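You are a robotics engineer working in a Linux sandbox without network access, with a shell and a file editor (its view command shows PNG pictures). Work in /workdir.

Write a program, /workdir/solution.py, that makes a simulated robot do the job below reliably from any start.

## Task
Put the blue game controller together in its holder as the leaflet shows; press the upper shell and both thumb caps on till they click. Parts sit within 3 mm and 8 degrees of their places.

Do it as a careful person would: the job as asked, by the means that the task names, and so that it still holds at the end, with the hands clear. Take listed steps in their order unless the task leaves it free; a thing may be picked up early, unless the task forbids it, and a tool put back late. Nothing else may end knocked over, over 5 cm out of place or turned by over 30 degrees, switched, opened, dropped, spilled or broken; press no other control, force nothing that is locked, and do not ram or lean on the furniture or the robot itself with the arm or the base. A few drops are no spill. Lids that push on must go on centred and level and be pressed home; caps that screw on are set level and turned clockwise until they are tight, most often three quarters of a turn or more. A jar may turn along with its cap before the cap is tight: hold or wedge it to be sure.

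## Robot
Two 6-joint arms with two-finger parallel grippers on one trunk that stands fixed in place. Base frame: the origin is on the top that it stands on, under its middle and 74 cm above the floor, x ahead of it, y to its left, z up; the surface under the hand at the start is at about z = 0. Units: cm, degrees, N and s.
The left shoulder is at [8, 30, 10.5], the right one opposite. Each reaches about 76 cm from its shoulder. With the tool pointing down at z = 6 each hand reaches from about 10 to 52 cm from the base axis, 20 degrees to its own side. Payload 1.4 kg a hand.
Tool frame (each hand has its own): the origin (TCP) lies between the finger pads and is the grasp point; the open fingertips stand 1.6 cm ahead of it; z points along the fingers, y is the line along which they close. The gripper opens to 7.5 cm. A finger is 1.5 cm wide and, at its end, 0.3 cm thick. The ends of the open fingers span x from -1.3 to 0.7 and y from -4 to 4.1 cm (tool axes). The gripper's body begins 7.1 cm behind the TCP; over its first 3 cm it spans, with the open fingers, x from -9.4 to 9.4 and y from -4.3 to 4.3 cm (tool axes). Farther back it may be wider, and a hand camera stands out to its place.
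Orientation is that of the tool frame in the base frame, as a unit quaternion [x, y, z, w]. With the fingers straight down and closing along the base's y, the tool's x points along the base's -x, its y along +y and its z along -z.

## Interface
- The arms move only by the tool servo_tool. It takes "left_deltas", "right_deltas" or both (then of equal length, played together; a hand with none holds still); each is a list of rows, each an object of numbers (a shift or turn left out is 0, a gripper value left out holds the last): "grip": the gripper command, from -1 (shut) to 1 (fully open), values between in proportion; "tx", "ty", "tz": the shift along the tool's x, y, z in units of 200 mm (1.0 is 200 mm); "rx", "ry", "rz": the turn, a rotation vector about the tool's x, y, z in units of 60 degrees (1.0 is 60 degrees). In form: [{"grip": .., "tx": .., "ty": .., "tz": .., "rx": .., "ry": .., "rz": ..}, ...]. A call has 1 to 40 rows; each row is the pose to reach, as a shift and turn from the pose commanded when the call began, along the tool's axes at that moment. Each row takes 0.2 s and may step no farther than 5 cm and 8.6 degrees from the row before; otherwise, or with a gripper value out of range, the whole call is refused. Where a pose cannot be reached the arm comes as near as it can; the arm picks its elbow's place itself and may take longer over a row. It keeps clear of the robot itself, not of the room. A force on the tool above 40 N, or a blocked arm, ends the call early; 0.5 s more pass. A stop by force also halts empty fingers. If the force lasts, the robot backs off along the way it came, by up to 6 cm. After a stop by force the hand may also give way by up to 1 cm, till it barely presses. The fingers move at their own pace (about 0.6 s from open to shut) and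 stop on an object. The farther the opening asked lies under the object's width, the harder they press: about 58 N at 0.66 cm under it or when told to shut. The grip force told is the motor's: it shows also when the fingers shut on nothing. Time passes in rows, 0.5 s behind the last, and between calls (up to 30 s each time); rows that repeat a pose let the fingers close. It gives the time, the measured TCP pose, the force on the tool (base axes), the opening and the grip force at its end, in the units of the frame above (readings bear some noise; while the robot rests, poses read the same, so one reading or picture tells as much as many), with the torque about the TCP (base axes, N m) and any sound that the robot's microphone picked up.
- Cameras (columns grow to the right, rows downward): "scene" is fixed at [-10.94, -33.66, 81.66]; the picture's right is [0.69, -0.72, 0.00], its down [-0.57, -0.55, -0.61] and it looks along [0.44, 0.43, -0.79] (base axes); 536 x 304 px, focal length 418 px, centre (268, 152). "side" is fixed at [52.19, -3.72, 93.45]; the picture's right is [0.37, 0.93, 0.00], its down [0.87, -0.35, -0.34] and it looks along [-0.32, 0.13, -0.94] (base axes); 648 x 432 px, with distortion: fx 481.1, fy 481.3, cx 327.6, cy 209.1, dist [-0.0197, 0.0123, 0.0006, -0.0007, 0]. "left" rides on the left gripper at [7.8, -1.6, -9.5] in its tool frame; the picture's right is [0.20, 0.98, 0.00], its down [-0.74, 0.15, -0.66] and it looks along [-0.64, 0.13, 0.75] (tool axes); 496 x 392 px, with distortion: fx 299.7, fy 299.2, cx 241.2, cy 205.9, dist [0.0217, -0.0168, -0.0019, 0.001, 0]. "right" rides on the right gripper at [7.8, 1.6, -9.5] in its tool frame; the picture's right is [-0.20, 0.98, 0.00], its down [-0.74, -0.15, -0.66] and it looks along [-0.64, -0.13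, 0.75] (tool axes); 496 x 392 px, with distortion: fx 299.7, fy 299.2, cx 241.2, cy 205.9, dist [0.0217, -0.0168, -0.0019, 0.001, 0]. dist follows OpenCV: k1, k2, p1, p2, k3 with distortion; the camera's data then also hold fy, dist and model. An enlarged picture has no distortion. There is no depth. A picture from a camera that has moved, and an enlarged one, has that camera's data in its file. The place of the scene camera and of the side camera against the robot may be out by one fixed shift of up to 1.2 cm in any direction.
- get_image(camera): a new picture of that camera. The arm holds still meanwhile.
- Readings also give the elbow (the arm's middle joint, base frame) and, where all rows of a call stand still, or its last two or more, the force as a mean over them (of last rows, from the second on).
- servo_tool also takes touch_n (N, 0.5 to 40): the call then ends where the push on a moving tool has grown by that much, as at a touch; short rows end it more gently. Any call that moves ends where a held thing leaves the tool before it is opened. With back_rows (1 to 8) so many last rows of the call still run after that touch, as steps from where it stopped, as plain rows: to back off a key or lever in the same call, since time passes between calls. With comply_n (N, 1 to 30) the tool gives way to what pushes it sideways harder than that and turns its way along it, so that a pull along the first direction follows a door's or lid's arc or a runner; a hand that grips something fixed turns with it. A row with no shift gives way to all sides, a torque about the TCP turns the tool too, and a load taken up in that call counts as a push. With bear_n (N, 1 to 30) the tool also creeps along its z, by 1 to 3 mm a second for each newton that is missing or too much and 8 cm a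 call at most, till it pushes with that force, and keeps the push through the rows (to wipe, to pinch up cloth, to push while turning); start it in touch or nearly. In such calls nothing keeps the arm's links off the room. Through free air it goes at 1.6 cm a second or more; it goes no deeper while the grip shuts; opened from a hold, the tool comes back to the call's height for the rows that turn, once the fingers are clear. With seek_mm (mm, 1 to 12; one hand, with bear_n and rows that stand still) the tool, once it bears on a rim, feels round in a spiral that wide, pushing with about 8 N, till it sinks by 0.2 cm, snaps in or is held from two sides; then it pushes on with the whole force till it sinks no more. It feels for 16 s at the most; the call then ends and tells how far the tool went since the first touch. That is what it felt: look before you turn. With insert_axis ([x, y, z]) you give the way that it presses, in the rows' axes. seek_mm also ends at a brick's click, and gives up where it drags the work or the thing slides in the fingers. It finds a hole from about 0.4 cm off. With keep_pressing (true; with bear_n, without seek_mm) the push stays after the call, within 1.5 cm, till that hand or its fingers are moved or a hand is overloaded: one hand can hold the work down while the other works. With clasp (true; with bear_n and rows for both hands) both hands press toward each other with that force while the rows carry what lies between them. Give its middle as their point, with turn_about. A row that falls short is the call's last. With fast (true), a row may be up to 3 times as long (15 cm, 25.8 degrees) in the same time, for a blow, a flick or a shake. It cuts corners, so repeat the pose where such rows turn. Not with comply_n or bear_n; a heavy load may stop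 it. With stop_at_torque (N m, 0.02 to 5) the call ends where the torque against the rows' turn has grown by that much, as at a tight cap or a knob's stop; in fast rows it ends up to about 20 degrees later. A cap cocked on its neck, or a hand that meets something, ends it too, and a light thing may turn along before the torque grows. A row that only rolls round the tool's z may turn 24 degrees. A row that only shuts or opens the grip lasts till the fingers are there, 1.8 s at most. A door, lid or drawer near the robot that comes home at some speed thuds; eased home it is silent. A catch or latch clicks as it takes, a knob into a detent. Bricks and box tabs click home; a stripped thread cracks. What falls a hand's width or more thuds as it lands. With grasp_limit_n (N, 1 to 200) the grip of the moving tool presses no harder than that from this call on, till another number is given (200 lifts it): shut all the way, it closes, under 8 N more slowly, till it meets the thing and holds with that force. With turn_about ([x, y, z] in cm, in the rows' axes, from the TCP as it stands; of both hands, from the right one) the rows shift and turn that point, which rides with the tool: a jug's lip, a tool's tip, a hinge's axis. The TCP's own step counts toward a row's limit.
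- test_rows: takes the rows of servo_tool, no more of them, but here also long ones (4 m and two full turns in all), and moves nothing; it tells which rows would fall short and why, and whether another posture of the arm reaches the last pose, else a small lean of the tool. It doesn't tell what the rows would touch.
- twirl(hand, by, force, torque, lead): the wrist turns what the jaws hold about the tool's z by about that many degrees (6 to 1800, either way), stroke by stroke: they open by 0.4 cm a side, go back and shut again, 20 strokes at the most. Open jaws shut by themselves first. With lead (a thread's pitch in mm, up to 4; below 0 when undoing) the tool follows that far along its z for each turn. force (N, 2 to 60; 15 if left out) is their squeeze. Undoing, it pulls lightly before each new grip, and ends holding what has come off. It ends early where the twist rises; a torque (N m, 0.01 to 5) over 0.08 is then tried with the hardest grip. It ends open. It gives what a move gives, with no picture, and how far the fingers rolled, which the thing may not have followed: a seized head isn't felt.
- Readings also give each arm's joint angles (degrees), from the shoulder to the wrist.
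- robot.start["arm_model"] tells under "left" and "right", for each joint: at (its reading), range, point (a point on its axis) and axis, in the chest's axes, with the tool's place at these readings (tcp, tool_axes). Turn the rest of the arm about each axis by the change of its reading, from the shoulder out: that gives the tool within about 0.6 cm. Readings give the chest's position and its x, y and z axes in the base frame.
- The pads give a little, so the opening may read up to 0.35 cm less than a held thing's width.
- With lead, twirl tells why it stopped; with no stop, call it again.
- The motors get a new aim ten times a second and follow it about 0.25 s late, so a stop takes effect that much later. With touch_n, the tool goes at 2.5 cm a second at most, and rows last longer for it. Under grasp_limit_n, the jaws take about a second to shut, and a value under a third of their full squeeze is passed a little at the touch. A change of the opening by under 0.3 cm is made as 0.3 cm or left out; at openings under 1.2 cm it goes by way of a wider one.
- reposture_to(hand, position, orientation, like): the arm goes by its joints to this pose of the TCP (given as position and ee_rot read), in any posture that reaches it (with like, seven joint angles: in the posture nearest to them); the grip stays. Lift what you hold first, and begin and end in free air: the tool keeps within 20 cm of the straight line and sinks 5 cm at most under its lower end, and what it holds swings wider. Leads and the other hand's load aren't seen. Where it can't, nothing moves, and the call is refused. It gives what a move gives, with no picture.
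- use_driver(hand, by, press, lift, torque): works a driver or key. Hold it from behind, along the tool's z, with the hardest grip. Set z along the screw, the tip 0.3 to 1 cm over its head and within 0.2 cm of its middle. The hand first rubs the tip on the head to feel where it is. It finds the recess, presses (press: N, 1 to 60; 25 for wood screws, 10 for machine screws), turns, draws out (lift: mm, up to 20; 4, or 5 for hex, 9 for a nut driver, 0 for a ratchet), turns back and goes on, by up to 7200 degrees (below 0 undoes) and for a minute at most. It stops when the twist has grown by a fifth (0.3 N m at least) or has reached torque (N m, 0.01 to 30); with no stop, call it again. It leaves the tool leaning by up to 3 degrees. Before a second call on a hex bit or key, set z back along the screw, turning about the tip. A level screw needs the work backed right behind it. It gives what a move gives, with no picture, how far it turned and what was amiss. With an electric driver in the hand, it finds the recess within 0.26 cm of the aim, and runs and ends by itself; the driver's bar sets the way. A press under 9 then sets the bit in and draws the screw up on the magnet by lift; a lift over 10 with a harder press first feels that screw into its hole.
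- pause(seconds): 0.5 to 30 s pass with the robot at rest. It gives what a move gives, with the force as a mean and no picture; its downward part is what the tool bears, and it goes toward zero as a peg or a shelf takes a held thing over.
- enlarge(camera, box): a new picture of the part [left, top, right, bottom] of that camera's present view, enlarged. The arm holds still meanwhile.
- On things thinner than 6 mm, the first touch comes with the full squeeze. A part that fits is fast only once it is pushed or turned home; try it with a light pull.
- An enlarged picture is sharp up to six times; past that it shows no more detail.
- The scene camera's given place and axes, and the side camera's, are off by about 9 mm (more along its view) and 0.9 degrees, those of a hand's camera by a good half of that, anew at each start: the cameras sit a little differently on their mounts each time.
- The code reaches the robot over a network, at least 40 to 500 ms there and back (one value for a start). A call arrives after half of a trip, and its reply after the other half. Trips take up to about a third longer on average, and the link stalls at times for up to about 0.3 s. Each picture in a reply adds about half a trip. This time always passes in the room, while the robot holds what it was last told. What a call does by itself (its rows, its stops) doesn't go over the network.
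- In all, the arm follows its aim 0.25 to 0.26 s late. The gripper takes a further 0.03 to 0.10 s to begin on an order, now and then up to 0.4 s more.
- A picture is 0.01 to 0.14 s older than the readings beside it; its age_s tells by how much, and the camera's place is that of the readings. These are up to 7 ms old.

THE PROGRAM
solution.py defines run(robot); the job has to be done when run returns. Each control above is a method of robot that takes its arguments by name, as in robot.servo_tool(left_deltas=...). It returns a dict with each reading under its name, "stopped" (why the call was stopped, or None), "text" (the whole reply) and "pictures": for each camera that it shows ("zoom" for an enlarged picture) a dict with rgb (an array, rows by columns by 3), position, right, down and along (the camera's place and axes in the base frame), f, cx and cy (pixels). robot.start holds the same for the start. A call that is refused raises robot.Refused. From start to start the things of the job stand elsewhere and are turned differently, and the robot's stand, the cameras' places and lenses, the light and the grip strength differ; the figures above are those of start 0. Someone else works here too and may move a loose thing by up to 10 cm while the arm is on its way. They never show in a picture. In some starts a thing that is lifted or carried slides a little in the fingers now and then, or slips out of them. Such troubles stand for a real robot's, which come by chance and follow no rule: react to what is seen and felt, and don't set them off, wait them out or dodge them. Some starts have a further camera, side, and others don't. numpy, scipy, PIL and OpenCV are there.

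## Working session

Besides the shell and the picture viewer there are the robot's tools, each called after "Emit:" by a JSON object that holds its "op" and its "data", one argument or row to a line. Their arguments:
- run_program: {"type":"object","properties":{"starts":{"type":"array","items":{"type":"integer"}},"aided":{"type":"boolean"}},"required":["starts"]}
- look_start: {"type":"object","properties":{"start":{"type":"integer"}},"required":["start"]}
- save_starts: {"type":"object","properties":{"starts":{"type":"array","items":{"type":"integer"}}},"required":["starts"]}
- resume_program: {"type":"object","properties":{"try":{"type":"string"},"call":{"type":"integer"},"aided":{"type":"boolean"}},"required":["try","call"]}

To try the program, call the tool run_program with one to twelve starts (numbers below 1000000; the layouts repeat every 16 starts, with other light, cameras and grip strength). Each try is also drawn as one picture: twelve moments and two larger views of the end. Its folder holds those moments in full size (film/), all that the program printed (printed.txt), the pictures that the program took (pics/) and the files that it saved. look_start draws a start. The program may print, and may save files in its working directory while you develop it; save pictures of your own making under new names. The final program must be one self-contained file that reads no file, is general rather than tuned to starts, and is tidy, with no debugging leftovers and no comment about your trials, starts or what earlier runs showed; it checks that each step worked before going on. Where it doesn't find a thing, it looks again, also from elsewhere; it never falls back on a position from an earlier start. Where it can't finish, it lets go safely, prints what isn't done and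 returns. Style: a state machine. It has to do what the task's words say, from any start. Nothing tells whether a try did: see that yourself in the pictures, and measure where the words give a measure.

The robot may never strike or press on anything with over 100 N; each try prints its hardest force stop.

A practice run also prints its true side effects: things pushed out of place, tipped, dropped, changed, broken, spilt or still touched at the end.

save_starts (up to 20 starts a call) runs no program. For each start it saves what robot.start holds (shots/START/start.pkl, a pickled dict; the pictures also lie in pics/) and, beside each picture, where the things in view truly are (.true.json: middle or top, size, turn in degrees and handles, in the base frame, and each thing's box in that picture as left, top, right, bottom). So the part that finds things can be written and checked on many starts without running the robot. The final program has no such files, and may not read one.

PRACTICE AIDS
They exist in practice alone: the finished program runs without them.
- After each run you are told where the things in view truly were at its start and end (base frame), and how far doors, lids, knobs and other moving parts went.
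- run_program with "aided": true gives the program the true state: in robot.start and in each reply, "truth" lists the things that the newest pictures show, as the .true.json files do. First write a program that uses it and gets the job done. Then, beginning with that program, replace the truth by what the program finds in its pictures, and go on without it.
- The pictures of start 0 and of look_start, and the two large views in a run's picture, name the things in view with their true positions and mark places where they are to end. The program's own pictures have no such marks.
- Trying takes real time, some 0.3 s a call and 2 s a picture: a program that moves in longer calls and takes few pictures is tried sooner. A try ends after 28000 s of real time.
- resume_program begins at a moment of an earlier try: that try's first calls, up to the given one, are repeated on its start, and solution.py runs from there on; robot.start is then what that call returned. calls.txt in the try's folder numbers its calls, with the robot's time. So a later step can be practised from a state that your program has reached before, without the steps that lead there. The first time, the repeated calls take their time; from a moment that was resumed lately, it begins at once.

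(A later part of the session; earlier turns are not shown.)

```bash
cd /workdir && cat src/g_parts.py src/i_plan.py
```

```text
# ---------------------------------------------------------------- the parts and how they are held

class Hold:
    """A way to hold a part: the tool's yaw against it, the width between the pads, the height of
    the fingertips above its underside and the middle of the pinch.  For a part that has tipped
    over these refer to a `frame` other than its own."""

    def __init__(self, yaw, width, tip, middle=(0.0, 0.0), frame=np.eye(4)):
        self.yaw, self.width, self.tip, self.middle, self.frame = yaw, width, tip, middle, frame
        self.pinch = apply(frame, (*middle, tip + 0.4))

    def tool(self, lean=0.0, cant=0.0):
        """The tool's pose in the part's frame.  A lean points the fingers away from the hand
        camera, a cant tips them sideways."""
        tool = DOWN @ pose(rotation=turn((0, -lean, 0)))
        corners = apply(tool, [(0.7, 0, FINGER_TIP), (-0.44, 0, FINGER_TIP)])
        ahead = corners[:, 0].mean() + 0.1 - 0.011 * lean
        return (self.frame @ flat(*self.middle, self.tip, self.yaw) @ pose(rotation=turn((cant, 0, 0)))
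                @ pose((-ahead, 0, -corners[:, 2].min())) @ tool)

    def squared(self, T):
        """What the pads make of a part's pose in the tool's frame when they shut on it."""
        across = (T @ self.tool())[:3, 1]
        pinch = apply(T, self.pinch)
        return pose(pinch * (1, 0, 1), turn(np.degrees(np.cross(across, (0, 1, 0))))) @ pose(-pinch) @ T


class Part:
    """A part of the controller.

    It looks the same after a turn by `period`, and `tilts` are the angles at which it may lie
    after a fall.  From above it shows as a patch of `tint` whose area lies within `areas`.
    `seat` is its place in the holder's frame, `entry` the height above that at which it may first
    touch, `home` the height under which it is in, and `guides` names what it is lined up with.
    `holds` serve to seat it, `spare_holds` only to move it about the table, and each list of
    `presses` to press it at one point till it clicks.  `pose` is where it lies, if known.
    """

    def __init__(self, name, mesh, period, tilts, tint, areas, seat, entry, guides, holds, spare_holds=(),
                 home=0.18, presses=(), soft=False, close_up=None):
        self.name, self.mesh, self.period, self.tint, self.areas = name, mesh, period, tint, areas
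        self.seat, self.entry, self.home, self.guides = seat, entry, home, guides
        self.holds, self.spare_holds, self.presses = holds, list(spare_holds), presses
        self.size = np.ptp(mesh.points, axis=0)
        self.middle = (mesh.points.min(0) + mesh.points.max(0)) / 2
        self.outline = np.vstack([mesh.points[mesh.lines].mean(1), mesh.points])
        self.round, self.broad, self.soft = period < 90, self.size[0] * self.size[1] > 12, soft
        self.depth_doubt = (0.7 if soft else 0.45) / self.size[0]
        self.focus, self.field = close_up or (self.middle, min(norm(self.size) + 2, 13))
        yaws = [0.0] if self.round else np.arange(0, period, 7.5)
        self.upright = [self.resting(turn((0, 0, yaw))) for yaw in yaws]
        self.tipped = [self.resting(turn((0, 0, yaw)) @ turn((tilt, 0, 0)) @ turn((0, 0, spin)))
                       for tilt in tilts for yaw in (yaws if tilt == 180 else np.arange(0, 360, 10))
                       for spin in ((0, 45) if period == 90 and tilt != 180 else (0,))]
        self.pose, self.fallen, self.shifted = None, False, False
        self.failed_grasps, self.false_places = [], []
        self.setbacks = self.moves = self.approaches = self.pressings = 0

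    def resting(self, rotation):
        """The pose at which the part, so turned, lies on the table with its middle over the origin."""
        T = pose(rotation=rotation) @ pose(-self.middle)
        return raised(T, -apply(T, self.mesh.points)[:, 2].min())

    def turned(self, T):
        """All the poses at which the part looks as it does at T."""
        return [T @ flat(yaw=yaw) for yaw in np.arange(0, 360, self.period)]

    def tipped_holds(self, T, endwise=False):
        """Holds on the part as it lies tipped at T.  They pinch it along an axis about which it can be
        turned upright, or `endwise` by its top and its underside."""
        middle, points, holds = apply(T, self.middle), apply(T, self.outline), []
        if endwise:
            yaws = np.degrees(np.arctan2(T[1, 2], T[0, 2])) + np.array([90, 270]) if abs(tilt_of(T) - 90) < 15 else []
        elif tilt_of(T) < 155:
            yaws = np.degrees(np.arctan2(T[1, 2], T[0, 2])) + np.array([0, 180])
        else:
            yaws = np.degrees(np.arctan2(T[1, 0], T[0, 0])) + np.arange(0, 360, 30 if self.round else 90)
        for yaw in yaws:
            frame = flat(*middle[:2], points[:, 2].min(), yaw)
            width = np.ptp(apply(inv(frame), points)[:, 1])
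            if width < FULL_OPENING - 1:
                holds.append(Hold(0, width, max(middle[2] - frame[2, 3] - 0.5, 0.25), frame=inv(T) @ frame))
        return holds

    def misgiving(self, tool):
        """The extra cost of a tool pose that is like some at which the part couldn't be taken."""
        return sum(12 * np.exp(-norm(T[:3, 3] - tool[:3, 3]) ** 2 / 8 - (angle_between(T, tool) / 25) ** 2)
                   for T in self.failed_grasps)

    def shown_by(self, fit):
        """Whether a fit is good enough.  It has to be better if it is the first to show the part so
        tipped, or if the part was sought there in vain."""
        middle = apply(fit.pose, self.middle)
        misses = sum(norm(middle[:2] - place[:2]) < 2.5 for place in self.false_places)
        known = (self.pose is not None and norm((apply(self.pose, self.middle) - middle)[:2]) < 1.5
                 and self.pose[:3, 2] @ fit.pose[:3, 2] > 0.93)
        return fit.likeness > min(0.44 + (not known) * (0.1 * (tilt_of(fit.pose) > 30) + 0.06 * misses), 0.62)


def controller_parts():
    """The parts in the order of the leaflet."""
    def all_round(width, tip):
        return [Hold(yaw, width, tip) for yaw in (90, 60, 120, 30, 150)]

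    def motor(name, mesh, x):
        return Part(name, mesh, 15, (90, 180), "warm", (0.7, 16), flat(x, -2.36, FLOOR), 0.62, shell, all_round(1.98, 1.1))

    def cap(name, x):
        return Part(name, cap_shape, 15, (40, 68, 90, 180), "dark", (1.2, 16), board @ flat(x, 0.04, 1.29), 0.8,
                    ("board", "upper shell"), all_round(2.0, 0.75), home=0.4, presses=[all_round(0, 1.7)], soft=True)

    shell, board, cap_shape = ("lower shell",), flat(0, 1.83, POST_TOP), cap_mesh()
    return [
        motor("red motor", motor_mesh((150, 45, 35), 0.84), -5.92),
        motor("yellow motor", motor_mesh((160, 130, 20), 0.595), 5.92),
        Part("battery", battery_mesh(), 180, (90, 180), "light", (4, 36), flat(0, 1.8, FLOOR), 0.35, shell,
             [Hold(90, 4.8, 0.55), Hold(0, 3.02, 0.55), Hold(180, 3.02, 0.55)], home=0.25),
        Part("board", board_mesh(), 360, (), "green", (8, 90), board, 0.6, shell,
             [Hold(yaw, 2.4, 0.2, (0, -0.8)) for yaw in (90, 270)],
             [Hold(yaw, 1.58, 0.4, (x, 0)) for yaw in range(0, 360, 90) for x in (5, -5)]
             + [Hold(yaw, 0.42, 1.4, (x, 0)) for yaw in range(15, 360, 30) for x in (5, -5)]),
        Part("key row", key_row_mesh(), 180, (90,), "warm", (1.5, 18), board @ flat(0, 1.448, 0.255), 0.33, ("board",),
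             [Hold(90, 4.39, 0.9), Hold(0, 0.84, 0.75), Hold(180, 0.84, 0.75)],
             [Hold(0, 0.84, 0.7, (x, 0)) for x in (1.15, -1.15)]),
        Part("cross key", cross_key_mesh(), 90, (98, 180), "light", (1.5, 16), board @ flat(0, -0.8, 0.255), 0.33, ("board",),
             [Hold(90, 2.2, 0.85)], [Hold(45, 2.12, 0.7)]),
        Part("upper shell", upper_shell_mesh(), 360, (), "blue", (35, 190), flat(0, 0, RIM), 0.6, None,
             [Hold(yaw, 5.59, 0.7, (0, 1.83)) for yaw in (0, 180)],
             [Hold(yaw + 9 * side, 3.85, 0.7, (5.9 * side, -2.2)) for yaw in (90, 270) for side in (1, -1)],
             home=0.25, close_up=((0, 2.0, 1.6), 6.0),
             presses=[[Hold(yaw, 5.4, 1.95, (0, y)) for yaw in (90, 270)] for y in (0.6, 1.6, -0.2)]),
        cap("left thumb cap", -5.0),
        cap("right thumb cap", 5.0),
    ]


# ---------------------------------------------------------------- planning a move

HOVER, RAKE_WAY, TIPPED = 5.5, 9.0, 40
LEANS = (0, 15, -15, 27, -30, 36, 43)
SETTING_DOWN = [DOWN @ pose(rotation=turn((0, -lean, 0))) for lean in range(min(LEANS), max(LEANS) + 1)]


class Move:
    """One handling of a part that lies at `source`.  `grasp` is the tool's pose in the part's frame.

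    The part goes to its seat, unless it has a `spot` on the table to be set down at, turned as in
    `rest`, or is only raked along the table by `pull`.
    """

    def __init__(self, cost, hand, part, hold, grasp, source, opening):
        self.cost, self.hand, self.part, self.hold = cost, hand, part, hold
        self.grasp, self.source, self.opening = grasp, source, opening
        self.rest, self.spot, self.pull = part.upright[0], None, None

    def at_hand(self):
        """Whether the hand already stands over the part as this move needs it."""
        offset = inv(self.source @ self.grasp) @ self.hand.pose
        return norm(offset[:2, 3]) < 3.5 and angle_between(np.eye(4), offset) < 20


class Planner:
    """Chooses how to bring a part to its seat: at once, or by way of a free spot on the table."""

    def __init__(self, bench, part):
        self.bench, self.part = bench, part
        self.rooms = {hand: bench.room(hand, part) for hand in (bench.left, bench.right)}
        free = bench.room(bench.left)
        self.seating = {hold: free.cost(bench.holder @ part.seat @ hold.tool(), hold.width + 1, 2.0)
                        for hold in part.holds}
        self.things = bench.things(part)

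    def priced(self, move):
        tool, middle = move.source @ move.grasp, apply(move.source, [self.part.middle])
        eye = apply(tool, move.hand.mount[:3, 3])
        move.cost += self.rooms[move.hand].cost(tool, move.opening, HOVER) + self.part.misgiving(tool)
        move.cost += 15 * any(thing.gaps(middle) > 0.3 and thing.hides(eye, middle, 0.2) for thing in self.things)
        move.cost -= min(1 + 1.5 * self.part.approaches, 8) * move.at_hand()
        return move

    def picks(self, hand, sources, hold, lean=0.0, cant=0.0, extra=0.0):
        """The feasible moves that take the part from some poses with a given hold."""
        grasp, moves = hold.tool(lean, cant), []
        for T in sources:
            for slack, risk in ((1.6, 0.0), (0.9, 3.0)):
                opening = min(max(hold.width, 0.8) + slack, FULL_OPENING)
                moves.append(self.priced(Move(extra + risk, hand, self.part, hold, grasp, T, opening)))
                if moves[-1].cost < extra + 3:
                    break
        return [move for move in moves if move.cost < np.inf]

    def direct(self, source):
        """The best move from a pose to the seat, or None."""
        holds = [hold for hold in self.part.holds if self.seating[hold] < np.inf]
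        if self.part.round:
            holds = sorted(holds, key=self.seating.get)[:1]
        sources = self.part.turned(source)
        moves = [move for hold in holds for move in self.picks(self.bench.left, sources, hold, extra=self.seating[hold])]
        return min(moves, key=lambda move: move.cost, default=None)

    def liftings(self, source):
        """Moves that lift the part as it is from a pose."""
        part, moves = self.part, []
        holds = part.holds[:1] if part.round else part.holds + part.spare_holds
        for lean, cant in itertools.chain(zip(LEANS, itertools.repeat(0)), itertools.product((15, -15, 32), (14, -14))):
            awkward = (lean / 18) ** 2 + abs(cant) / 3
            if sum(move.cost < awkward for move in moves) > 1:
                continue
            for hand, hold in itertools.product(self.rooms, holds):
                if not cant or hold.width < 2.3 and not part.broad:
                    offside = norm(hold.middle) / 4 * (hold not in part.holds) + (hold.width < 0.6)
                    moves += self.picks(hand, part.turned(source), hold, lean, cant, awkward + offside)
        return moves

    def tipped_picks(self, source, hold, lean, rotation, extra):
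        """Moves of either hand that take the tipped part and set it down so turned."""
        rest = self.part.resting(rotation)
        moves = [move for hand in self.rooms for move in self.picks(hand, [source], hold, lean, extra=extra)]
        for move in moves:
            move.rest = raised(rest, max(0.25 - lowest_tip(rest @ move.grasp, 0), 0))
        return moves

    def rightings(self, source):
        """Moves that take the tipped part leaning one way, and set it down leaning the other."""
        moves, aim = [], max(tilt_of(source) - 72, 12)
        for hold, lean in itertools.product(self.part.tipped_holds(source), LEANS):
            held = inv(hold.tool(lean))
            way = min((T @ held for T in SETTING_DOWN), key=lambda T: -T[2, 2])
            if tilt_of(way) < tilt_of(source) - 30:
                moves += self.tipped_picks(source, hold, lean, way[:3, :3], max(tilt_of(way) - aim, 0) / 1.5 + (lean / 30) ** 2)
        return moves

    def tipped_moves(self):
        """Moves that right the part or, where there is little room for that, bring it into the open as it lies."""
        part, source = self.part, self.part.pose
        holds = part.tipped_holds(source) + part.tipped_holds(source, endwise=True)
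        moves = [move for hold, lean in itertools.product(holds, LEANS)
                 for move in self.tipped_picks(source, hold, lean, source[:3, :3], 9 + (lean / 18) ** 2)]
        return moves if self.bench.over_holder(apply(source, part.middle), 1.0) else moves + self.rightings(source)

    def rakings(self):
        """Moves that reach behind the part and draw it to where it is easier to lift."""
        part, moves = self.part, []
        elbow_room = self.bench.elbow_room(part, ~self.bench.taken, True)
        for hand, yaw, lean, offside in itertools.product(self.rooms, range(0, 360, 10), (15, 27, 36, 43), (0, 0.7, -0.7)):
            behind = turn((0, 0, yaw))[:, 0]
            middle = apply(flat(yaw=yaw), ((part.outline @ behind).max() + 1.0, offside, 0))
            hold, pull = Hold(yaw, 1.5, 0.35, middle[:2]), -RAKE_WAY * part.pose[:3, :3] @ behind
            way = [apply(pose(share * pull) @ part.pose, part.outline) for share in (0.5, 0.75, 1.0)]
            if at_cells(elbow_room, np.vstack(way)).min() > 0:
                cost = 3 + abs(wrap(yaw, 90)) / 15 + 3 * abs(offside)
                cost += self.rooms[hand].cost(pose(pull) @ part.pose @ hold.tool(lean), hold.width, HOVER)
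                moves.append(self.priced(Move(cost, hand, part, hold, hold.tool(lean), part.pose, hold.width)))
                moves[-1].pull = pull
        moves = sorted((move for move in moves if move.cost < np.inf), key=lambda move: move.cost)[:4]
        for move in moves:
            move.cost += min((onward.cost for onward in self.liftings(pose(move.pull) @ part.pose)), default=np.inf)
        return moves

    def spots(self, move, elbow_room):
        """Free places on the table as (awkwardness, x, y), the best first."""
        cells, room = CELLS[::5, ::5], elbow_room[::5, ::5]
        reach = [np.linalg.norm(cells[..., :2] - arm.base, axis=-1) for arm in (move.hand.arm, self.bench.left.arm)]
        way = sum(np.linalg.norm(cells - T[:3, 3], axis=-1) for T in (move.source, self.bench.holder))
        cost = sum(((distance - 30) / 14) ** 2 for distance in reach) + way / 30
        cost += np.maximum(self.part.size[0] / 2 + 3 - room, 0) / 2
        fits = room > self.part.size[1] / 3 + 0.8
        return sorted(zip(cost[fits], *cells[fits].T[:2]))[:60]

    def onward(self, spot):
        """The best move that takes the part further once it has been set down at a spot, or None."""
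        if tilt_of(spot) > TIPPED:
            return min(self.rightings(spot), key=lambda move: move.cost, default=None)
        return self.direct(flat(*apply(spot, self.part.middle)[:2], 0, yaw_of(spot)) @ self.part.upright[0])

    def relay(self, moves, own_place=False):
        """Give one of the moves a free spot, if possible one from which the part is easily taken further."""
        part, best, least = self.part, None, np.inf
        elbow_room = self.bench.elbow_room(part, self.bench.free, own_place)
        for count, (awkward, x, y) in enumerate(self.spots(moves[0], elbow_room)):
            for place in (flat(x, y, 0, yaw) for yaw in range(0, 360, 30)):
                room = at_cells(elbow_room, apply(place @ moves[0].rest, part.outline)).min()
                base = awkward + max(2.5 - room, 0) ** 2 * 2
                if room < 0.8 or base + moves[0].cost > least - 0.5 - 0.3 * count:
                    continue
                cost, k = min((base + move.cost + self.rooms[move.hand].cost(place @ move.rest @ move.grasp, move.opening, HOVER), k)
                              for k, move in enumerate(moves[:4]))
                if cost < least:
                    onward = self.onward(place @ moves[k].rest)
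                    cost += 30 + 2 * self.bench.left.arm.distance(place) if onward is None else onward.cost
                    if cost < least:
                        best, least, spot = moves[k], cost, place @ moves[k].rest
        if best is not None:
            best.spot = spot
        return best

    def choose(self, to_seat):
        """The next move; one that only sets the part down elsewhere, unless it may go `to_seat`."""
        part, tipped = self.part, tilt_of(self.part.pose) > TIPPED
        direct = self.direct(part.pose) if to_seat and not tipped else None
        moves = sorted(self.tipped_moves() if tipped else self.liftings(part.pose), key=lambda move: move.cost)
        least = moves[0].cost if moves else np.inf
        if direct is not None and direct.cost < least + 5:
            return direct
        flat_on_table = self.bench.lies_flat(part, part.pose, 1.6)
        if least > 10 and part.broad and flat_on_table:
            rake = min(self.rakings(), key=lambda move: move.cost, default=None)
            if rake is not None and rake.cost < least:
                return rake
        return (self.relay(moves, to_seat and flat_on_table) if moves else None) or direct
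```

```bash
cd /workdir && cat dev/tail.py dev/drop2.py lg build.sh; ls runs | tail -20
```

```text
# ======== dev tail: logging, checkpoints
import pickle, time, os, glob, sys
np.set_printoptions(precision=2,suppress=True,linewidth=200)
NAMES={'red motor':'red rumble motor','yellow motor':'yellow rumble motor','battery':'battery pack','board':'controller board','key row':'orange key row','cross key':'cross key','upper shell':'upper controller shell','left thumb cap':'thumb cap','right thumb cap':'thumb cap'}
class D: fmax=0; clock=0; n=0; calls=0; t0=time.time(); job=None; state=''; fits=[]; log=open('log.txt','w'); truth={}; stop=None; cpu=0
def L(*a): print(f'[{D.calls} {time.time()-D.t0:.0f}s]',*a,file=D.log,flush=True)
_print=print
def print(*a,**k):
    if 'file' not in k: L('PRINT',*a)
    _print(*a,**k)
def vpack(v): return dict(jpg=cv2.imencode('.png',np.clip(v.rgb,0,255).astype('u1'))[1],f=v.f,centre=v.centre,pose=v.pose.copy())
def shot(tag,views,placed):
    ims=[]
    for v in views:
        im=np.clip(255*(np.maximum(v.rgb,0)/255)**0.8,0,255).astype('u1')[...,::-1].copy()
        for k,(mesh,T) in enumerate(placed[:1]):
            e=Edges(v,mesh,T,list(placed[1:]),spacing=4)
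            if len(e):
                e.search(3); g,b=e.match(T,1.2)
                for p,bb in zip(e.pixels,b): im[int(round(p[1])),int(round(p[0]))]=(0,255,0) if bb>0.4 else (0,0,255)
        ims.append(cv2.resize(im,(496,392)))
    D.n+=1; os.makedirs('f',exist_ok=True); name='f/%03d_%s'%(D.n,tag.replace(' ','_')); cv2.imwrite(name+'.jpg',np.hstack(ims)); return name
def mname(mesh):
    for p in D.job.bench.parts:
        if p.mesh is mesh: return p.name
    return 'assembly'
_close_fit=close_fit
def close_fit(views,mesh,guess,slack,others=(),*a,**k):
    f=_close_fit(views,mesh,guess,slack,others,*a,**k); f.args=(views,mesh,guess,slack,others)
    if sys._getframe(1).f_code.co_name not in ('<genexpr>','<listcomp>','locate','best_fit'): note(f,sys._getframe(1).f_code.co_name)
    return f
def note(f,who,extra=''):
    views,mesh,guess,slack,others=f.args
    name=shot(f'{who}_{mname(mesh)}_{f.score:.2f}',views,[(mesh,f.pose),*others])
    pickle.dump(dict(views=[vpack(v) for v in views],mesh=vars(mesh),guess=guess,slack=slack,others=[(vars(m),T) for m,T in others],pose=f.pose),open(name+'.pkl','wb'))
    L(f'   #{D.n} {who} {mname(mesh)} score {f.score:.2f} n {f.count} at',f.pose[:3,3],f'yaw {yaw_of(f.pose):.1f} tilt {tilt_of(f.pose):.1f} moved',step_between(guess,f.pose),extra)
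_locate=Bench.locate
def locate(s,*a,**k):
    f=_locate(s,*a,**k); note(f,'locate',a[0].name); return f
Bench.locate=locate
_leaf=Bench.find_leaflet
def leaf(s,hand):
    _leaf(s,hand); L('  leaflet',None if s.leaflet is None else step_between(np.eye(4),inv(s.holder)@s.leaflet))
Bench.find_leaflet=leaf
_choose=Job.choose_move
def choose(s,part):
    _choose(s,part); m=s.move; t=m.source@m.grasp
    L('  move',m.hand.name,m.part.name,f'cost {m.cost:.1f}',(m.hold.yaw,round(m.hold.width,2),np.round(m.hold.middle,1).tolist()),'open %.1f'%m.opening,'tool yaw %.0f tilt %.0f'%(yaw_of(t@inv(DOWN)),180-tilt_of(t)),'from',m.source[:3,3],'tilt %.0f'%tilt_of(m.source),'spot',None if m.spot is None else (m.spot[:2,3],round(yaw_of(m.spot)),round(tilt_of(m.spot))),'' if m.pull is None else m.pull,'AT' if m.at_hand() else '')
Job.choose_move=choose
_measure=Job.measure
def measure(s,*a,**k):
    m=_measure(s,*a,**k); L('  miss',m,'F',s.hand.force,'grip',step_between(np.eye(4),s.move.grasp@s.grip),'err',s.hand.error); return m
Job.measure=measure
_reck=reckoned
def reckoned(seen,eye,expected,*a):
    T=_reck(seen,eye,expected,*a)
    if sys._getframe(1).f_code.co_name!='fit_held': L('  reckoned off',seen+T[:3,3]-expected,'shift',T[:3,3])
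    return T
def post(s):
    b=s.bench; ims=[]
    for c in b.cameras+[s.hand]: ims.append(cv2.resize(c.look().rgb[...,::-1].astype('u1'),(600,392)))
    for c in b.cameras+[s.hand]: ims.append(cv2.resize(c.look(s.hand.pose[:3,3]-(0,0,2),16).rgb[...,::-1].astype('u1'),(600,392)))
    k=len(ims)//2; cv2.imwrite('post.jpg',np.vstack([np.hstack(ims[:k]),np.hstack(ims[k:])]))
    if s.part and NAMES[s.part.name] in D.truth: t=D.truth[NAMES[s.part.name]]; L('  truth',t['name'],t['centre'],t['yaw'],t['tilt'],t['foot_top_z'],'hand',s.hand.pose[:3,3],s.hand.opening)
    return True
_top=TopView.__init__
def top(s,view,shown):
    _top(s,view,shown); im=np.clip(view.sample(view.project(CELLS)[0]),0,255).astype('u1')[...,::-1]*shown[...,None]; c=np.zeros_like(im); c[shown&s.bare]=(60,90,60)
    for t,col in dict(warm=(0,140,255),blue=(255,80,0),green=(0,255,0),light=(255,255,255),dark=(255,0,255)).items(): c[shown&s.tints[t]]=col
    D.n+=1; os.makedirs('f',exist_ok=True); cv2.imwrite('f/%03d_top.png'%D.n,np.hstack([im[::-1,::-1],c[::-1,::-1]])); pickle.dump(dict(view=vpack(view),shown=shown),open('f/%03d_top.pkl'%D.n,'wb'))
TopView.__init__=top
class Spy:
    def __init__(s,r): s.r=r; s.start=r.start; s.Refused=r.Refused
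    def __getattr__(s,n):
        def call(**k):
            t=time.time(); out=getattr(s.r,n)(**k); D.calls+=1; D.cpu+=time.time()-t
            for t in sorted(out.get('truth',[]) or [],key=lambda t:t['centre'][2]): D.truth[t['name']]=t
            D.fmax=max(D.fmax,out.get('left_ft_force',[0,0,0])[2]); D.clock=out.get('clock',0)
            if out.get('stopped'): L('  STOP',out['stopped'])
            x=[p for p in out['text'].split('\n') if not p.startswith(('clock','left_','right_','chest','left joints','right joints','stops so far'))]
            x=[p for p in x if p.strip() and not p.startswith('(')] if n=='servo_tool' else [p for p in x if 'sound' in p or 'click' in p]
            if x: L('  SAYS',x)
            return out
        return call
def save(job,name):
    b=job.bench; m=job.move; H=lambda h:dict(error=h.error,doubt=h.doubt,mount=h.mount,home=h.home,aim=h.aim,calibrated=h.calibrated)
    d=dict(state=name,calls=D.calls,holder=b.holder,built={k:T for k,(_,T) in b.built.items()},free=b.free,taken=b.taken,poses=[p.pose for p in b.parts],parts=[{k:getattr(p,k) for k in ('fallen','shifted','failed_grasps','false_places','setbacks','moves','approaches','pressings')} for p in b.parts],clicks=job.link.clicks,
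           left=H(b.left),right=H(b.right),hand=job.hand.name,part=job.part and job.part.name,start=D.start,cams={c.name:c.lens.pose for c in b.cameras},
           job={k:v for k,v in vars(job).items() if k not in ('bench','hand','part','move','find_holder','link','cover','looks')},leaflet=b.leaflet,cover=job.cover and job.cover.name,
           move=m and dict(part=m.part.name,hand=m.hand.name,hold=vars(m.hold),rest={k:v for k,v in vars(m).items() if k not in ('part','hand','hold')}))
    os.makedirs('ck',exist_ok=True); pickle.dump({k:v for k,v in d.items() if k!='start'},open('ck/%04d.pkl'%D.calls,'wb'))
def restore(job,d,reply):
    b=job.bench; P={p.name:p for p in b.parts}
    b.leaflet=d.get('leaflet')
    if d['holder'] is not None: b.put_holder(d['holder'])
    for k,T in d['built'].items(): b.built[k]=(P[k].mesh,P[k].seat) if k in P else b.built[k]
    b.free,b.taken=(np.pad(g,((CELLS.shape[0]-g.shape[0],0),(0,0))) for g in (d['free'],d['taken']))
    for p,T in zip(b.parts,d['poses']): p.pose=T
    for p,x in zip(b.parts,d.get('parts',[])): vars(p).update(x)
    for c in b.cameras: c.lens.pose=d['cams'][c.name]
    for n in ('left','right'):
        h=getattr(b,n)
        if reply is not None: h.note(reply); h.aim=h.read
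        vars(h).update(d[n])
    job.cover=P.get(d.get('cover'))
    if b.holder is not None: b.put_holder(b.holder)
    job.hand=getattr(b,d['hand']); job.part=P.get(d['part']); vars(job).update(d['job'])
    if d['move']:
        m=d['move']; job.move=Move.__new__(Move); vars(job.move).update(m['rest']); job.move.part=P[m['part']]; job.move.hand=getattr(b,m['hand'])
        job.move.hold=Hold(*[m['hold'][k] for k in ('yaw','width','tip','middle','frame') if k in m['hold']])
    D.calls=d['calls']; job.link.clicks=d.get('clicks',0)
def wrap_state(name):
    f=getattr(Job,name)
    def g(s):
        L('==',name,s.part.name if s.part else '',f'(t {D.clock:.0f})'); save(s,name)
        if D.stop and D.stop(s,name): return None
        D.fmax=0
        try: r=f(s)
        finally:
            if name=='press': L('  bore',D.fmax)
        if name=='survey':
            for p in s.bench.parts: L('  found',p.name,None if p.pose is None else (p.pose[:3,3],round(yaw_of(p.pose))))
        if name in ('inspect','approach') and NAMES[s.part.name] in D.truth: t=D.truth[NAMES[s.part.name]]; L('  truth',t['centre'],t['yaw'],t['tilt'],t['foot_top_z'])
        return r
    g.__name__=name; setattr(Job,name,g)
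for _n,_f in list(vars(Job).items()):
    if callable(_f) and getattr(_f,'__code__',None) and _f.__code__.co_argcount==1 and _n in STATES if 'STATES' in globals() else _n in ('find_holder','take_bearings','survey','next_part','search','plan','approach','grasp','set_aside','carry','insert','press','release','inspect','recover','give_up','finish','review','come_down','rake'): wrap_state(_n)
RESUME=None
def run(robot):
    spy=Spy(robot); D.start=None
    if robot.start['clock']>0:
        reply=robot.start; spy.start=pickle.load(open(RESUME[0]+'/start.pkl','rb')); pickle.dump(spy.start,open('start.pkl','wb'))
        D.job=job=Job(spy); d=pickle.load(open(RESUME[0]+'/ck/%04d.pkl'%RESUME[1],'rb')); restore(job,d,reply)
        first=getattr(job,RESUME[2] if len(RESUME)>2 else d['state']); job.find_holder=lambda:first
    else:
        pickle.dump(dict(robot.start),open('start.pkl','wb')); D.job=job=Job(spy)
    job.run(); L('END')
# ======== dev only: let each small part fall once, to practise the recovery; quiet
import zlib
class Drop: rng=None; done=set(); p=0.55
_play=Hand.play
def play(s,poses,opening=None,gain=1.0,**o):
    job=D.job
    if Drop.rng is None:
        st=job.link.start; Drop.rng=np.random.default_rng(zlib.crc32(st['pictures']['scene']['rgb'].tobytes())+D.calls)
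    who=sys._getframe(1).f_code.co_name; up=sys._getframe(2).f_code.co_name
    carrying=who=='travel' and up in ('carry','set_aside')
    if job.grip is not None and carrying and job.move.part.name not in Drop.done and job.move.part.name not in ('board','upper shell'):
      Drop.done.add(job.move.part.name)
      if Drop.rng.random()<(0.9 if job.move.part.soft else Drop.p):
        n=int(len(poses)*Drop.rng.random()**1.7)+1
        _play(s,poses[:n],opening,gain,**o); w=s.opening
        L('  DROP',job.move.part.name,'at',job.held_middle(),'holder frame',apply(inv(job.bench.holder),job.held_middle()))
        _play(s,[poses[n-1]]*3,min(w+1.0,7.5),0.0); _play(s,[poses[n-1]]*3,0,0.0)
        return 'the held thing left the tool'
    return _play(s,poses,opening,gain,**o)
Hand.play=play
def print(*a,**k):
    if 'file' in k: return _print(*a,**k)
    L('PRINT',*a)
    if str(a[0]).startswith(('not done','the controller')): _print(*a)
def _stop(s,n):
    if n in ('recover','give_up') and s.bench.holder is not None and s.part.setbacks<8:
        post(s); os.rename('post.jpg','post%04d.jpg'%D.calls)
    return D.calls>2000 or s.part.setbacks>12
D.stop=_stop
#!/bin/bash
# lg RUN [pattern to drop]
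grep -v "${2:-#}" /workdir/runs/$1*/log.txt | sed 's/ err .*//; s/  */ /g' | cut -c1-${3:-190}
#!/bin/bash
# usage: build.sh [extra dev files]
cd /workdir; cat src/[a-z]_*.py "$@" > solution.py; python3 -m py_compile solution.py
043_start52
043_start53
043_start54
043_start55
043_start58
043_start59
043_start61
043_start62
044_start17
044_start22
044_start48
044_start51
044_start52
044_start53
044_start54
044_start55
044_start58
044_start59
044_start61
044_start62
```

```bash
cd /workdir
cat src/e_arm.py; ./lg 044_start55 '#\|miss\|reckoned' 170 | tail -90
```

```text
# ---------------------------------------------------------------- arms and hands

DOWN = pose(rotation=np.diag([-1.0, 1.0, -1.0]))
FINGER_TIP, FULL_OPENING, LINK_BALLS = 1.8, 7.5, 10
JOINT_STIFFNESS = np.array([140, 140, 140, 18, 20, 18])  # N cm for each degree
RAIL = np.array(list(itertools.product(np.linspace(-9.4, 0.7, 6), (-4.3, -2, 0, 2, 4.3), (-7.1, -10))))
WRIST_MOTOR = np.array(list(itertools.product((0, 3, 5.9), (-3, 0, 3), (-3, 3))))
FINGER_EDGE = np.array([(x, min(0.2 + 0.27 * depth, 2.4) if depth < 6 else 2.4, FINGER_TIP - depth)
                        for depth in (0, 0.6, 1.3, 2.1, 3.1, 4.3, 6.4, 8.7)
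                        for x in np.linspace(0.7, -0.44 - depth, 4)])


def raised(T, by):
    return pose((0, 0, by)) @ T


def backed(tool, rise):
    """A tool pose drawn back along the fingers until it has risen by so much."""
    return tool @ pose((0, 0, rise / tool[2, 2]))


def line(start, goal, pace):
    """Poses on the straight way to a goal, `pace` cm apart at most."""
    step = step_between(start, goal)
    count = int(max(norm(step[:3]) / pace, norm(step[3:]) / 8.0)) + 1
    return [nudged(start, step * k / count) for k in range(1, count + 1)]


class Arm:
    """Kinematics of one arm, and balls that enclose it."""

    def __init__(self, start, side):
        model = start["arm_model"][side]
        chest = pose(start["chest position"], np.array(start["chest axes"]).T)
        self.moving = [k for k, (low, high) in enumerate(model["range"]) if high > low]
        self.at, self.range, points, axes = (np.array(model[key], float)[self.moving]
                                             for key in ("at", "range", "point", "axis"))
        self.points = apply(chest, points)
        self.axes = axes @ chest[:3, :3].T / np.linalg.norm(axes, axis=1)[:, None]
        self.tool = chest @ pose(model["tcp"], Rotation.from_matrix(np.array(model["tool_axes"]).T).as_matrix())
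        self.base = self.points[0, :2]
        camera = View(start["pictures"][side]).pose
        self.camera = inv(reading_of(start, side)) @ camera

    def chain(self, joints):
        """The tool's pose, and a point on each joint's axis with that axis."""
        R, shift, points, axes = np.eye(3), np.zeros(3), [], []
        for angle, point, axis in zip(joints - self.at, self.points, self.axes):
            points.append(R @ point + shift)
            axes.append(R @ axis)
            R = R @ turn(axis * angle)
            shift = points[-1] - R @ point
        return pose(shift, R) @ self.tool, np.array(points), np.array(axes)

    def bearing(self, T):
        """Direction in which the wrist stands out from the base when the tool is at T."""
        wrist = apply(T, apply(inv(self.tool), self.points[-1]))[:2] - self.base
        return np.degrees(np.arctan2(wrist[1], wrist[0]))

    def distance(self, T):
        return norm(T[:2, 3] - self.base)

    def solve(self, T, margin=3.0):
        """Joint angles that put the tool at T, or None."""
        if not 8 < self.distance(T) < 68:
            return None
        joints = self.at.copy()
        swing = wrap(self.bearing(T) - self.bearing(self.tool))
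        joints[0] += swing * self.axes[0, 2]
        joints[-1] = wrap(joints[-1] + (yaw_of(T @ inv(self.tool)) - swing) * self.axes[-1, 2])
        if abs(joints[-1]) > self.range[-1, 1] + 30:
            return None
        weights = np.array([1, 1, 1, 0.35, 0.35, 0.35])
        for _ in range(14):
            joints = np.clip(joints, self.range[:, 0] + margin, self.range[:, 1] - margin)
            tool, points, axes = self.chain(joints)
            miss = weights * np.r_[T[:3, 3] - tool[:3, 3],
                                   np.degrees(cv2.Rodrigues(T[:3, :3] @ tool[:3, :3].T)[0].ravel())]
            if norm(miss) < 0.05:
                return joints
            J = weights[:, None] * np.vstack([np.radians(np.cross(axes, tool[:3, 3] - points)).T, axes.T])
            step = np.linalg.solve(J.T @ J + 2e-4 * np.eye(6), J.T @ miss)
            joints = joints + step * min(1.0, 30 / np.abs(step).max())
        return None

    def lead(self, joints, force):
        """The step by which the aim has to lie beyond the tool for the soft joints to push with just this force."""
        tool, points, axes = self.chain(joints)
        torques = np.cross(axes, tool[:3, 3] - points) @ force
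        return step_between(tool, self.chain(joints + torques / JOINT_STIFFNESS)[0])

    def balls(self, joints, opening, tool=None):
        """Rows of x, y, z and radius that outline the arm and its hand."""
        model, points, axes = self.chain(joints)
        share = np.linspace(0, 1, 6)[:, None]
        links = np.vstack([points[1] + share[2:] * (points[2] - points[1]), points[2] + share * (points[3] - points[2])])
        wrist = pose(points[4], np.c_[axes[4], np.cross(axes[5], axes[4]), axes[5]])
        fingers = FINGER_EDGE + (0, opening / 2, 0)
        hand = np.vstack([self.camera[:3, 3] - 1.1 * self.camera[:3, 2], RAIL, fingers, fingers * (1, -1, 1)])
        centres = np.vstack([links, apply(model if tool is None else tool, hand), apply(wrist, WRIST_MOTOR)])
        return np.c_[centres, np.r_[np.full(LINK_BALLS, 4.6), 2.0, np.zeros(len(centres) - LINK_BALLS - 1)]]


def reading_of(reply, side):
    return pose(reply[side + "_position"], Rotation.from_quat(reply[side + "_ee_rot"]).as_matrix())


class Setback(Exception):
    """A step didn't work."""


class Link:
    """Calls the robot's controls, and counts the clicks that their replies tell of."""

    def __init__(self, robot):
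        self.robot, self.start, self.clicks = robot, robot.start, 0

    def __call__(self, control, **arguments):
        try:
            reply = getattr(self.robot, control)(**arguments)
        except self.robot.Refused as refusal:
            raise Setback(f"refused: {refusal}") from refusal
        self.clicks += sum(line.startswith("heard") and ("snap" in line or "click" in line)
                           for line in reply["text"].splitlines())
        return reply


class Camera:
    def __init__(self, link, name):
        self.link, self.name = link, name
        self.lens = View(link.start["pictures"][name])
        self.doubt = np.array([0.7, 1.0, 1.0])

    def look(self, at=None, size=None):
        """The whole view, or `size` cm around a point enlarged."""
        if at is None:
            return View(self.link("get_image", camera=self.name)["pictures"][self.name], self.lens.pose)
        return View(self.link("enlarge", camera=self.name, box=self.lens.box(at, size))["pictures"]["zoom"], self.lens.pose)

    def in_front(self):
        """Placed meshes that belong to the camera's own carrier."""
        return []

    def anchor(self, seen, truth):
        """Put the camera's pose right by a thing that a fit has placed at `seen`."""
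        self.lens.pose = truth @ inv(seen.pose) @ self.lens.pose


class Hand(Camera):
    """One hand with its camera.

    The readings are some millimetres and degrees off.  `error` is the step that puts them right,
    as far as the pictures have told, in axes that swing with the arm; `doubt` is how unsure the
    height and the two tilts still are.  `pose` is the reading put right.
    """

    def __init__(self, link, name):
        super().__init__(link, name)
        self.arm = Arm(link.start, name)
        self.mount, self.calibrated = self.arm.camera, False
        self.error, self.doubt = np.zeros(6), np.array([0.5, 3.0, 3.0])
        self.joints = self.home_joints = np.array(link.start[name + "_joint angles"], float)[self.arm.moving]
        self.note(link.start)
        self.home = self.aim = self.read

    def note(self, reply):
        joints = np.array(reply[self.name + "_joint angles"], float)[self.arm.moving]
        grown = np.hypot(self.doubt, norm(joints - self.joints) * np.array([0.006, 0.02, 0.02]))
        self.doubt = np.maximum(self.doubt, np.minimum(grown, (0.4, 1.2, 1.2)))
        self.reply, self.joints = reply, joints
        self.read = reading_of(reply, self.name)
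        self.opening = float(reply[self.name + "_width"])
        self.force = np.array(reply[self.name + "_ft_force"], float)

    def swing(self, T):
        return np.kron(np.eye(2), turn((0, 0, self.arm.bearing(T))))

    def put_right(self, reading):
        return nudged(reading, self.swing(reading) @ self.error)

    @property
    def pose(self):
        return self.put_right(self.read)

    def reading_for(self, T):
        rough = nudged(T, -self.swing(T) @ self.error)
        return nudged(T, -self.swing(rough) @ self.error)

    def anchor(self, seen, truth):
        self.error = self.swing(self.read).T @ step_between(self.read, truth @ inv(seen.pose) @ self.pose)
        self.doubt = np.minimum(self.doubt, np.maximum(3 * seen.doubt[2:5], (0.08, 0.3, 0.3)))

    def shift(self, by):
        """Take the hand to be so far from where it was thought to be."""
        self.error[:3] += self.swing(self.read)[:3, :3].T @ by

    # ------------------------------------------------ moving

    def play(self, poses, opening=None, gain=1.0, **options):
        """Run through poses, one a row, and give the reason for a stop.

        The soft joints lag behind `aim`, the reading that they were last sent to.  `gain` is the
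        share of that lag which is made up for: none where the hand touches something.
        """
        self.aim = nudged(self.aim, gain * step_between(self.aim, self.read))
        readings = [self.reading_for(T) for T in poses]
        readings = line(self.aim, readings[0], 4.5) + readings[1:]
        for first in range(0, len(readings), 40):
            batch = readings[first:first + 40]
            self.note(self.link("servo_tool", **self.rows(batch, opening), **options))
            self.aim = self.read if self.reply["stopped"] else batch[-1]
            if self.reply["stopped"]:
                return self.reply["stopped"]
        return None

    def rows(self, readings, opening=None):
        grip = {} if opening is None else {"grip": float(np.clip(2 * opening / FULL_OPENING - 1, -1, 1))}
        moves = [inv(self.aim) @ T for T in readings]
        values = [np.r_[move[:3, 3] / 20, turn_vector(move) / 60].tolist() for move in moves]
        return {self.name + "_deltas": [dict(zip(("tx", "ty", "tz", "rx", "ry", "rz"), row), **grip) for row in values]}

    def reaches(self, goal):
        """Ask the robot whether the hand gets to a pose nearby, with a little to spare."""
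        rows = self.rows([self.reading_for(T) for T in (goal, raised(goal, -0.5))])
        return "fall short" not in self.link("test_rows", **rows)["text"]

    def go(self, goal, opening=None, pace=3.0, gain=1.0, **options):
        start = nudged(self.aim, gain * step_between(self.aim, self.read))
        return self.play(line(self.put_right(start), goal, pace), opening, gain, **options)

    def settle(self, goal, within=0.1, pace=3.0):
        """Go to a pose, and make up for the joints' friction in further small moves."""
        stopped = self.go(goal, pace=pace, gain=0.7)
        for _ in range(3):
            miss = step_between(self.pose, goal)
            if stopped or norm(miss[:3]) + norm(miss[3:]) / 15 < within or self.force[2] > 7:
                break
            stopped = self.go(goal, gain=0.6)
        return stopped

    def set_fingers(self, opening, **options):
        self.play([self.put_right(self.aim)], opening, 0.0, **options)

    # ------------------------------------------------ looking

    def look(self, at=None, size=None):
        self.lens.pose = self.pose @ self.mount
        return super().look(at, size)

    def in_front(self):
        return [(finger_mesh(self.opening), self.pose)]

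    def calibrate(self):
        """Find out from the fingers in the picture how the camera sits on its mount."""
        mesh, tool = self.in_front()[0]
        views = [self.look(), self.look(apply(tool, (-1, 0, -1)), self.opening + 3)]
        fits = []
        for x, y in itertools.product((-1.0, 0.0, 1.0), (-0.6, 0.6)):
            guesses = [pose(views[0].pose[:3, :3] @ (y, x, depth)) @ tool for depth in np.arange(-2.0, 2.1, 0.4)]
            fits += [Fit(views[:1], mesh, T, (0.5, 0.5, 0.5, 0.4, 0.4, 0.4), reach=7)
                     for _, T in sweep(views[0], mesh, guesses, 1.0, keep=2)]
        rough = max(fits, key=lambda fit: fit.score).pose
        fit = Fit(views, mesh, pose(rough[:3, 3], tool[:3, :3]), (0.5, 0.5, 0.5, 0.1, 0.1, 0.1), reach=5, start=rough)
        if fit.score > 0.46:
            self.mount, self.calibrated = inv(fit.pose) @ views[0].pose, True


[928 2288s] == press left thumb cap (t 0)
[940 2316s] SAYS ['heard: snap']
[942 2325s] bore 19.4
[942 2325s] == inspect left thumb cap (t 1255)
[945 2329s] == next_part left thumb cap (t 0)
[945 2329s] == plan right thumb cap (t 0)
[945 2329s] move right right thumb cap cost 0.0 (90, 2.0, [0.0, 0.0]) open 3.6 tool yaw 15 tilt 0 from [ 37.15 -23.8 0. ] tilt 0 spot (array([22.5, 0. ]), 0, 0) 
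[945 2329s] == approach right thumb cap (t 0)
[946 2331s] SAYS ['left hand out of reach, approached as far as the arm can: row 1 (row 1: joint 4 at its end (1 is at the shoulder); short by 1.9 cm and 4.0 degrees)']
[947 2331s] SAYS ['left hand out of reach, approached as far as the arm can: row 2 (row 2: joint 4 at its end (1 is at the shoulder); short by 0.9 cm and 2.0 degrees)']
[951 2335s] move right right thumb cap cost -2.5 (90, 2.0, [0.0, 0.0]) open 3.6 tool yaw 15 tilt 0 from [ 37.1 -23.63 -0. ] tilt 0 spot (array([22.5, 0. ]), 0, 0) AT
[952 2335s] == come_down right thumb cap (t 0)
[962 2342s] == grasp right thumb cap (t 1275)
[965 2346s] == set_aside right thumb cap (t 1280)
[966 2348s] DROP right thumb cap at [26.97 -3.73 8.11] holder frame [15.67 -9.4 8.11]
[968 2351s] PRINT right thumb cap: the held thing left the tool
[968 2351s] == recover right thumb cap (t 1286)
[975 2355s] PRINT right thumb cap: slipped out of the fingers
[975 2355s] == plan right thumb cap (t 1290)
[975 2355s] == search right thumb cap (t 1290)
[978 2360s] == plan right thumb cap (t 0)
[978 2360s] move left right thumb cap cost 0.5 (90, 2.0, [0.0, 0.0]) open 3.6 tool yaw -15 tilt 0 from [26.88 -3.83 0. ] tilt 0 spot None 
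[978 2360s] == approach right thumb cap (t 0)
[981 2363s] SAYS ['left hand out of reach, approached as far as the arm can: row 1 (row 1: joint 4 at its end (1 is at the shoulder); short by 1.1 cm and 1.0 degrees)']
[982 2364s] SAYS ['left hand out of reach, approached as far as the arm can: row 6 (row 6: joint 4 at its end (1 is at the shoulder); short by 2.1 cm and 1.0 degrees)']
[984 2369s] move right right thumb cap cost 0.0 (90, 2.0, [0.0, 0.0]) open 3.6 tool yaw 45 tilt 13 from [28.12 -7.73 0.13] tilt 13 spot (array([22.5, 0. ]), 0, 0) 
[984 2369s] == approach right thumb cap (t 0)
[985 2370s] SAYS ['left hand out of reach, approached as far as the arm can: row 3 (row 3: joint 4 at its end (1 is at the shoulder); short by 1.1 cm and 1.0 degrees)']
[986 2371s] SAYS ['left hand out of reach, approached as far as the arm can: row 4 (row 4: joint 4 at its end (1 is at the shoulder); short by 2.9 cm and 2.0 degrees)']
[989 2376s] PRINT right thumb cap: the right thumb cap isn't where it was seen
[989 2376s] == recover right thumb cap (t 0)
[995 2381s] == plan right thumb cap (t 0)
[995 2381s] == search right thumb cap (t 0)
[998 2383s] == plan right thumb cap (t 0)
[998 2383s] move left right thumb cap cost 0.5 (90, 2.0, [0.0, 0.0]) open 3.6 tool yaw -15 tilt 0 from [27.11 -3.8 0. ] tilt 0 spot None 
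[998 2383s] == approach right thumb cap (t 0)
[1001 2386s] SAYS ['left hand out of reach, approached as far as the arm can: row 1 (row 1: joint 4 at its end (1 is at the shoulder); short by 1.1 cm and 1.0 degrees)']
[1002 2387s] SAYS ['left hand out of reach, approached as far as the arm can: row 6 (row 6: joint 4 at its end (1 is at the shoulder); short by 1.0 cm and 1.0 degrees)']
[1004 2392s] move left right thumb cap cost 0.2 (90, 2.0, [0.0, 0.0]) open 3.6 tool yaw -60 tilt 10 from [28.13 -8.13 0.1 ] tilt 10 spot None 
[1004 2392s] == approach right thumb cap (t 0)
[1005 2393s] SAYS ['left hand out of reach, approached as far as the arm can: row 1 (row 1: joint 4 at its end (1 is at the shoulder); short by 0.9 cm and 3.0 degrees)']
[1006 2394s] SAYS ['left hand out of reach, approached as far as the arm can: row 4 (row 4: joint 4 at its end (1 is at the shoulder); short by 2.2 cm and 8.0 degrees)']
[1008 2398s] move left right thumb cap cost 0.2 (90, 2.0, [0.0, 0.0]) open 3.6 tool yaw -61 tilt 11 from [27.29 -7.96 0.11] tilt 11 spot None 
[1008 2398s] == approach right thumb cap (t 0)
[1012 2405s] move left right thumb cap cost -6.8 (90, 2.0, [0.0, 0.0]) open 3.6 tool yaw -60 tilt 11 from [26.61 -7.78 0.11] tilt 11 spot None AT
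[1013 2405s] == come_down right thumb cap (t 0)
[1021 2410s] == grasp right thumb cap (t 1352)
[1024 2414s] == carry right thumb cap (t 1356)
[1025 2416s] SAYS ['left hand out of reach, approached as far as the arm can: row 6 (row 6: joint 4 at its end (1 is at the shoulder); short by 2.0 cm and 7.0 degrees)']
[1026 2417s] SAYS ['left hand out of reach, approached as far as the arm can: row 1 (row 1: joint 4 at its end (1 is at the shoulder); short by 1.0 cm and 3.0 degrees)']
[1028 2419s] == insert right thumb cap (t 0)
[1032 2426s] PRINT right thumb cap: the holder doesn't show as it should
[1032 2426s] == recover right thumb cap (t 0)
[1040 2435s] SAYS ['left hand out of reach, approached as far as the arm can: row 2 (row 2: joint 4 at its end (1 is at the shoulder); short by 0.8 cm and 0.0 degrees)']
[1040 2435s] == set_aside right thumb cap (t 1372)
[1050 2447s] == plan right thumb cap (t 1384)
[1050 2447s] == review right thumb cap (t 1384)
[1050 2447s] == next_part right thumb cap (t 1384)
[1050 2447s] == plan right thumb cap (t 1384)
[1050 2447s] move left right thumb cap cost -0.8 (90, 2.0, [0.0, 0.0]) open 3.6 tool yaw -45 tilt 0 from [25.06 7.49 0. ] tilt 0 spot None AT
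[1050 2447s] == approach right thumb cap (t 1384)
[1054 2454s] move left right thumb cap cost 2.3 (0, np.float64(2.01), [0.0, 0.0]) open 3.6 tool yaw -19 tilt 36 from [25.82 7.07 0.79] tilt 79 spot (array([24.9 , 14.83])
[1054 2454s] == approach right thumb cap (t 0)
[1058 2463s] move left right thumb cap cost -1.7 (0, np.float64(2.01), [0.0, 0.0]) open 3.6 tool yaw -20 tilt 36 from [25.71 7.11 0.79] tilt 79 spot (array([24.9 , 14.83]
[1059 2463s] == come_down right thumb cap (t 0)
[1067 2469s] == grasp right thumb cap (t 1407)
[1070 2474s] == set_aside right thumb cap (t 1411)
[1080 2489s] == plan right thumb cap (t 1426)
[1080 2489s] move left right thumb cap cost 0.2 (90, 2.0, [0.0, 0.0]) open 3.6 tool yaw -45 tilt 0 from [25.05 15.01 0. ] tilt 0 spot None 
[1080 2489s] == approach right thumb cap (t 1426)
[1084 2497s] move left right thumb cap cost -2.3 (90, 2.0, [0.0, 0.0]) open 3.6 tool yaw -45 tilt 10 from [27.8 15.44 0.1 ] tilt 10 spot None AT
[1085 2498s] == come_down right thumb cap (t 0)
[1093 2504s] == grasp right thumb cap (t 1442)
[1096 2509s] == carry right thumb cap (t 1447)
[1100 2515s] == insert right thumb cap (t 0)
[1125 2566s] == release right thumb cap (t 0)
[1129 2573s] == inspect right thumb cap (t 1489)
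[1132 2576s] == press right thumb cap (t 0)
[1133 2577s] SAYS ['left hand out of reach, approached as far as the arm can: row 1 (row 1: joint 4 at its end (1 is at the shoulder); short by 0.3 cm and 3.0 degrees)']
[1134 2578s] SAYS ['left hand out of reach, approached as far as the arm can: row 2 (row 2: joint 4 at its end (1 is at the shoulder); short by 0.5 cm and 7.0 degrees)']
[1149 2604s] SAYS ['heard: snap']
[1151 2610s] SAYS ['left hand out of reach, approached as far as the arm can: row 3 (row 3: joint 4 at its end (1 is at the shoulder); short by 0.5 cm and 0.0 degrees)']
[1151 2610s] bore 15.7
[1151 2610s] == inspect right thumb cap (t 1523)
[1154 2614s] == next_part right thumb cap (t 0)
[1154 2614s] == finish right thumb cap (t 0)
[1155 2616s] SAYS ['left hand out of reach, approached as far as the arm can: row 7 (row 7: joint 4 at its end (1 is at the shoulder); short by 3.2 cm and 4.0 degrees)']
[1156 2616s] SAYS ['left hand out of reach, approached as far as the arm can: row 2 (row 2: joint 4 at its end (1 is at the shoulder); short by 1.6 cm and 2.0 degrees)']
[1156 2616s] PRINT the controller is assembled
[1156 2616s] END
```

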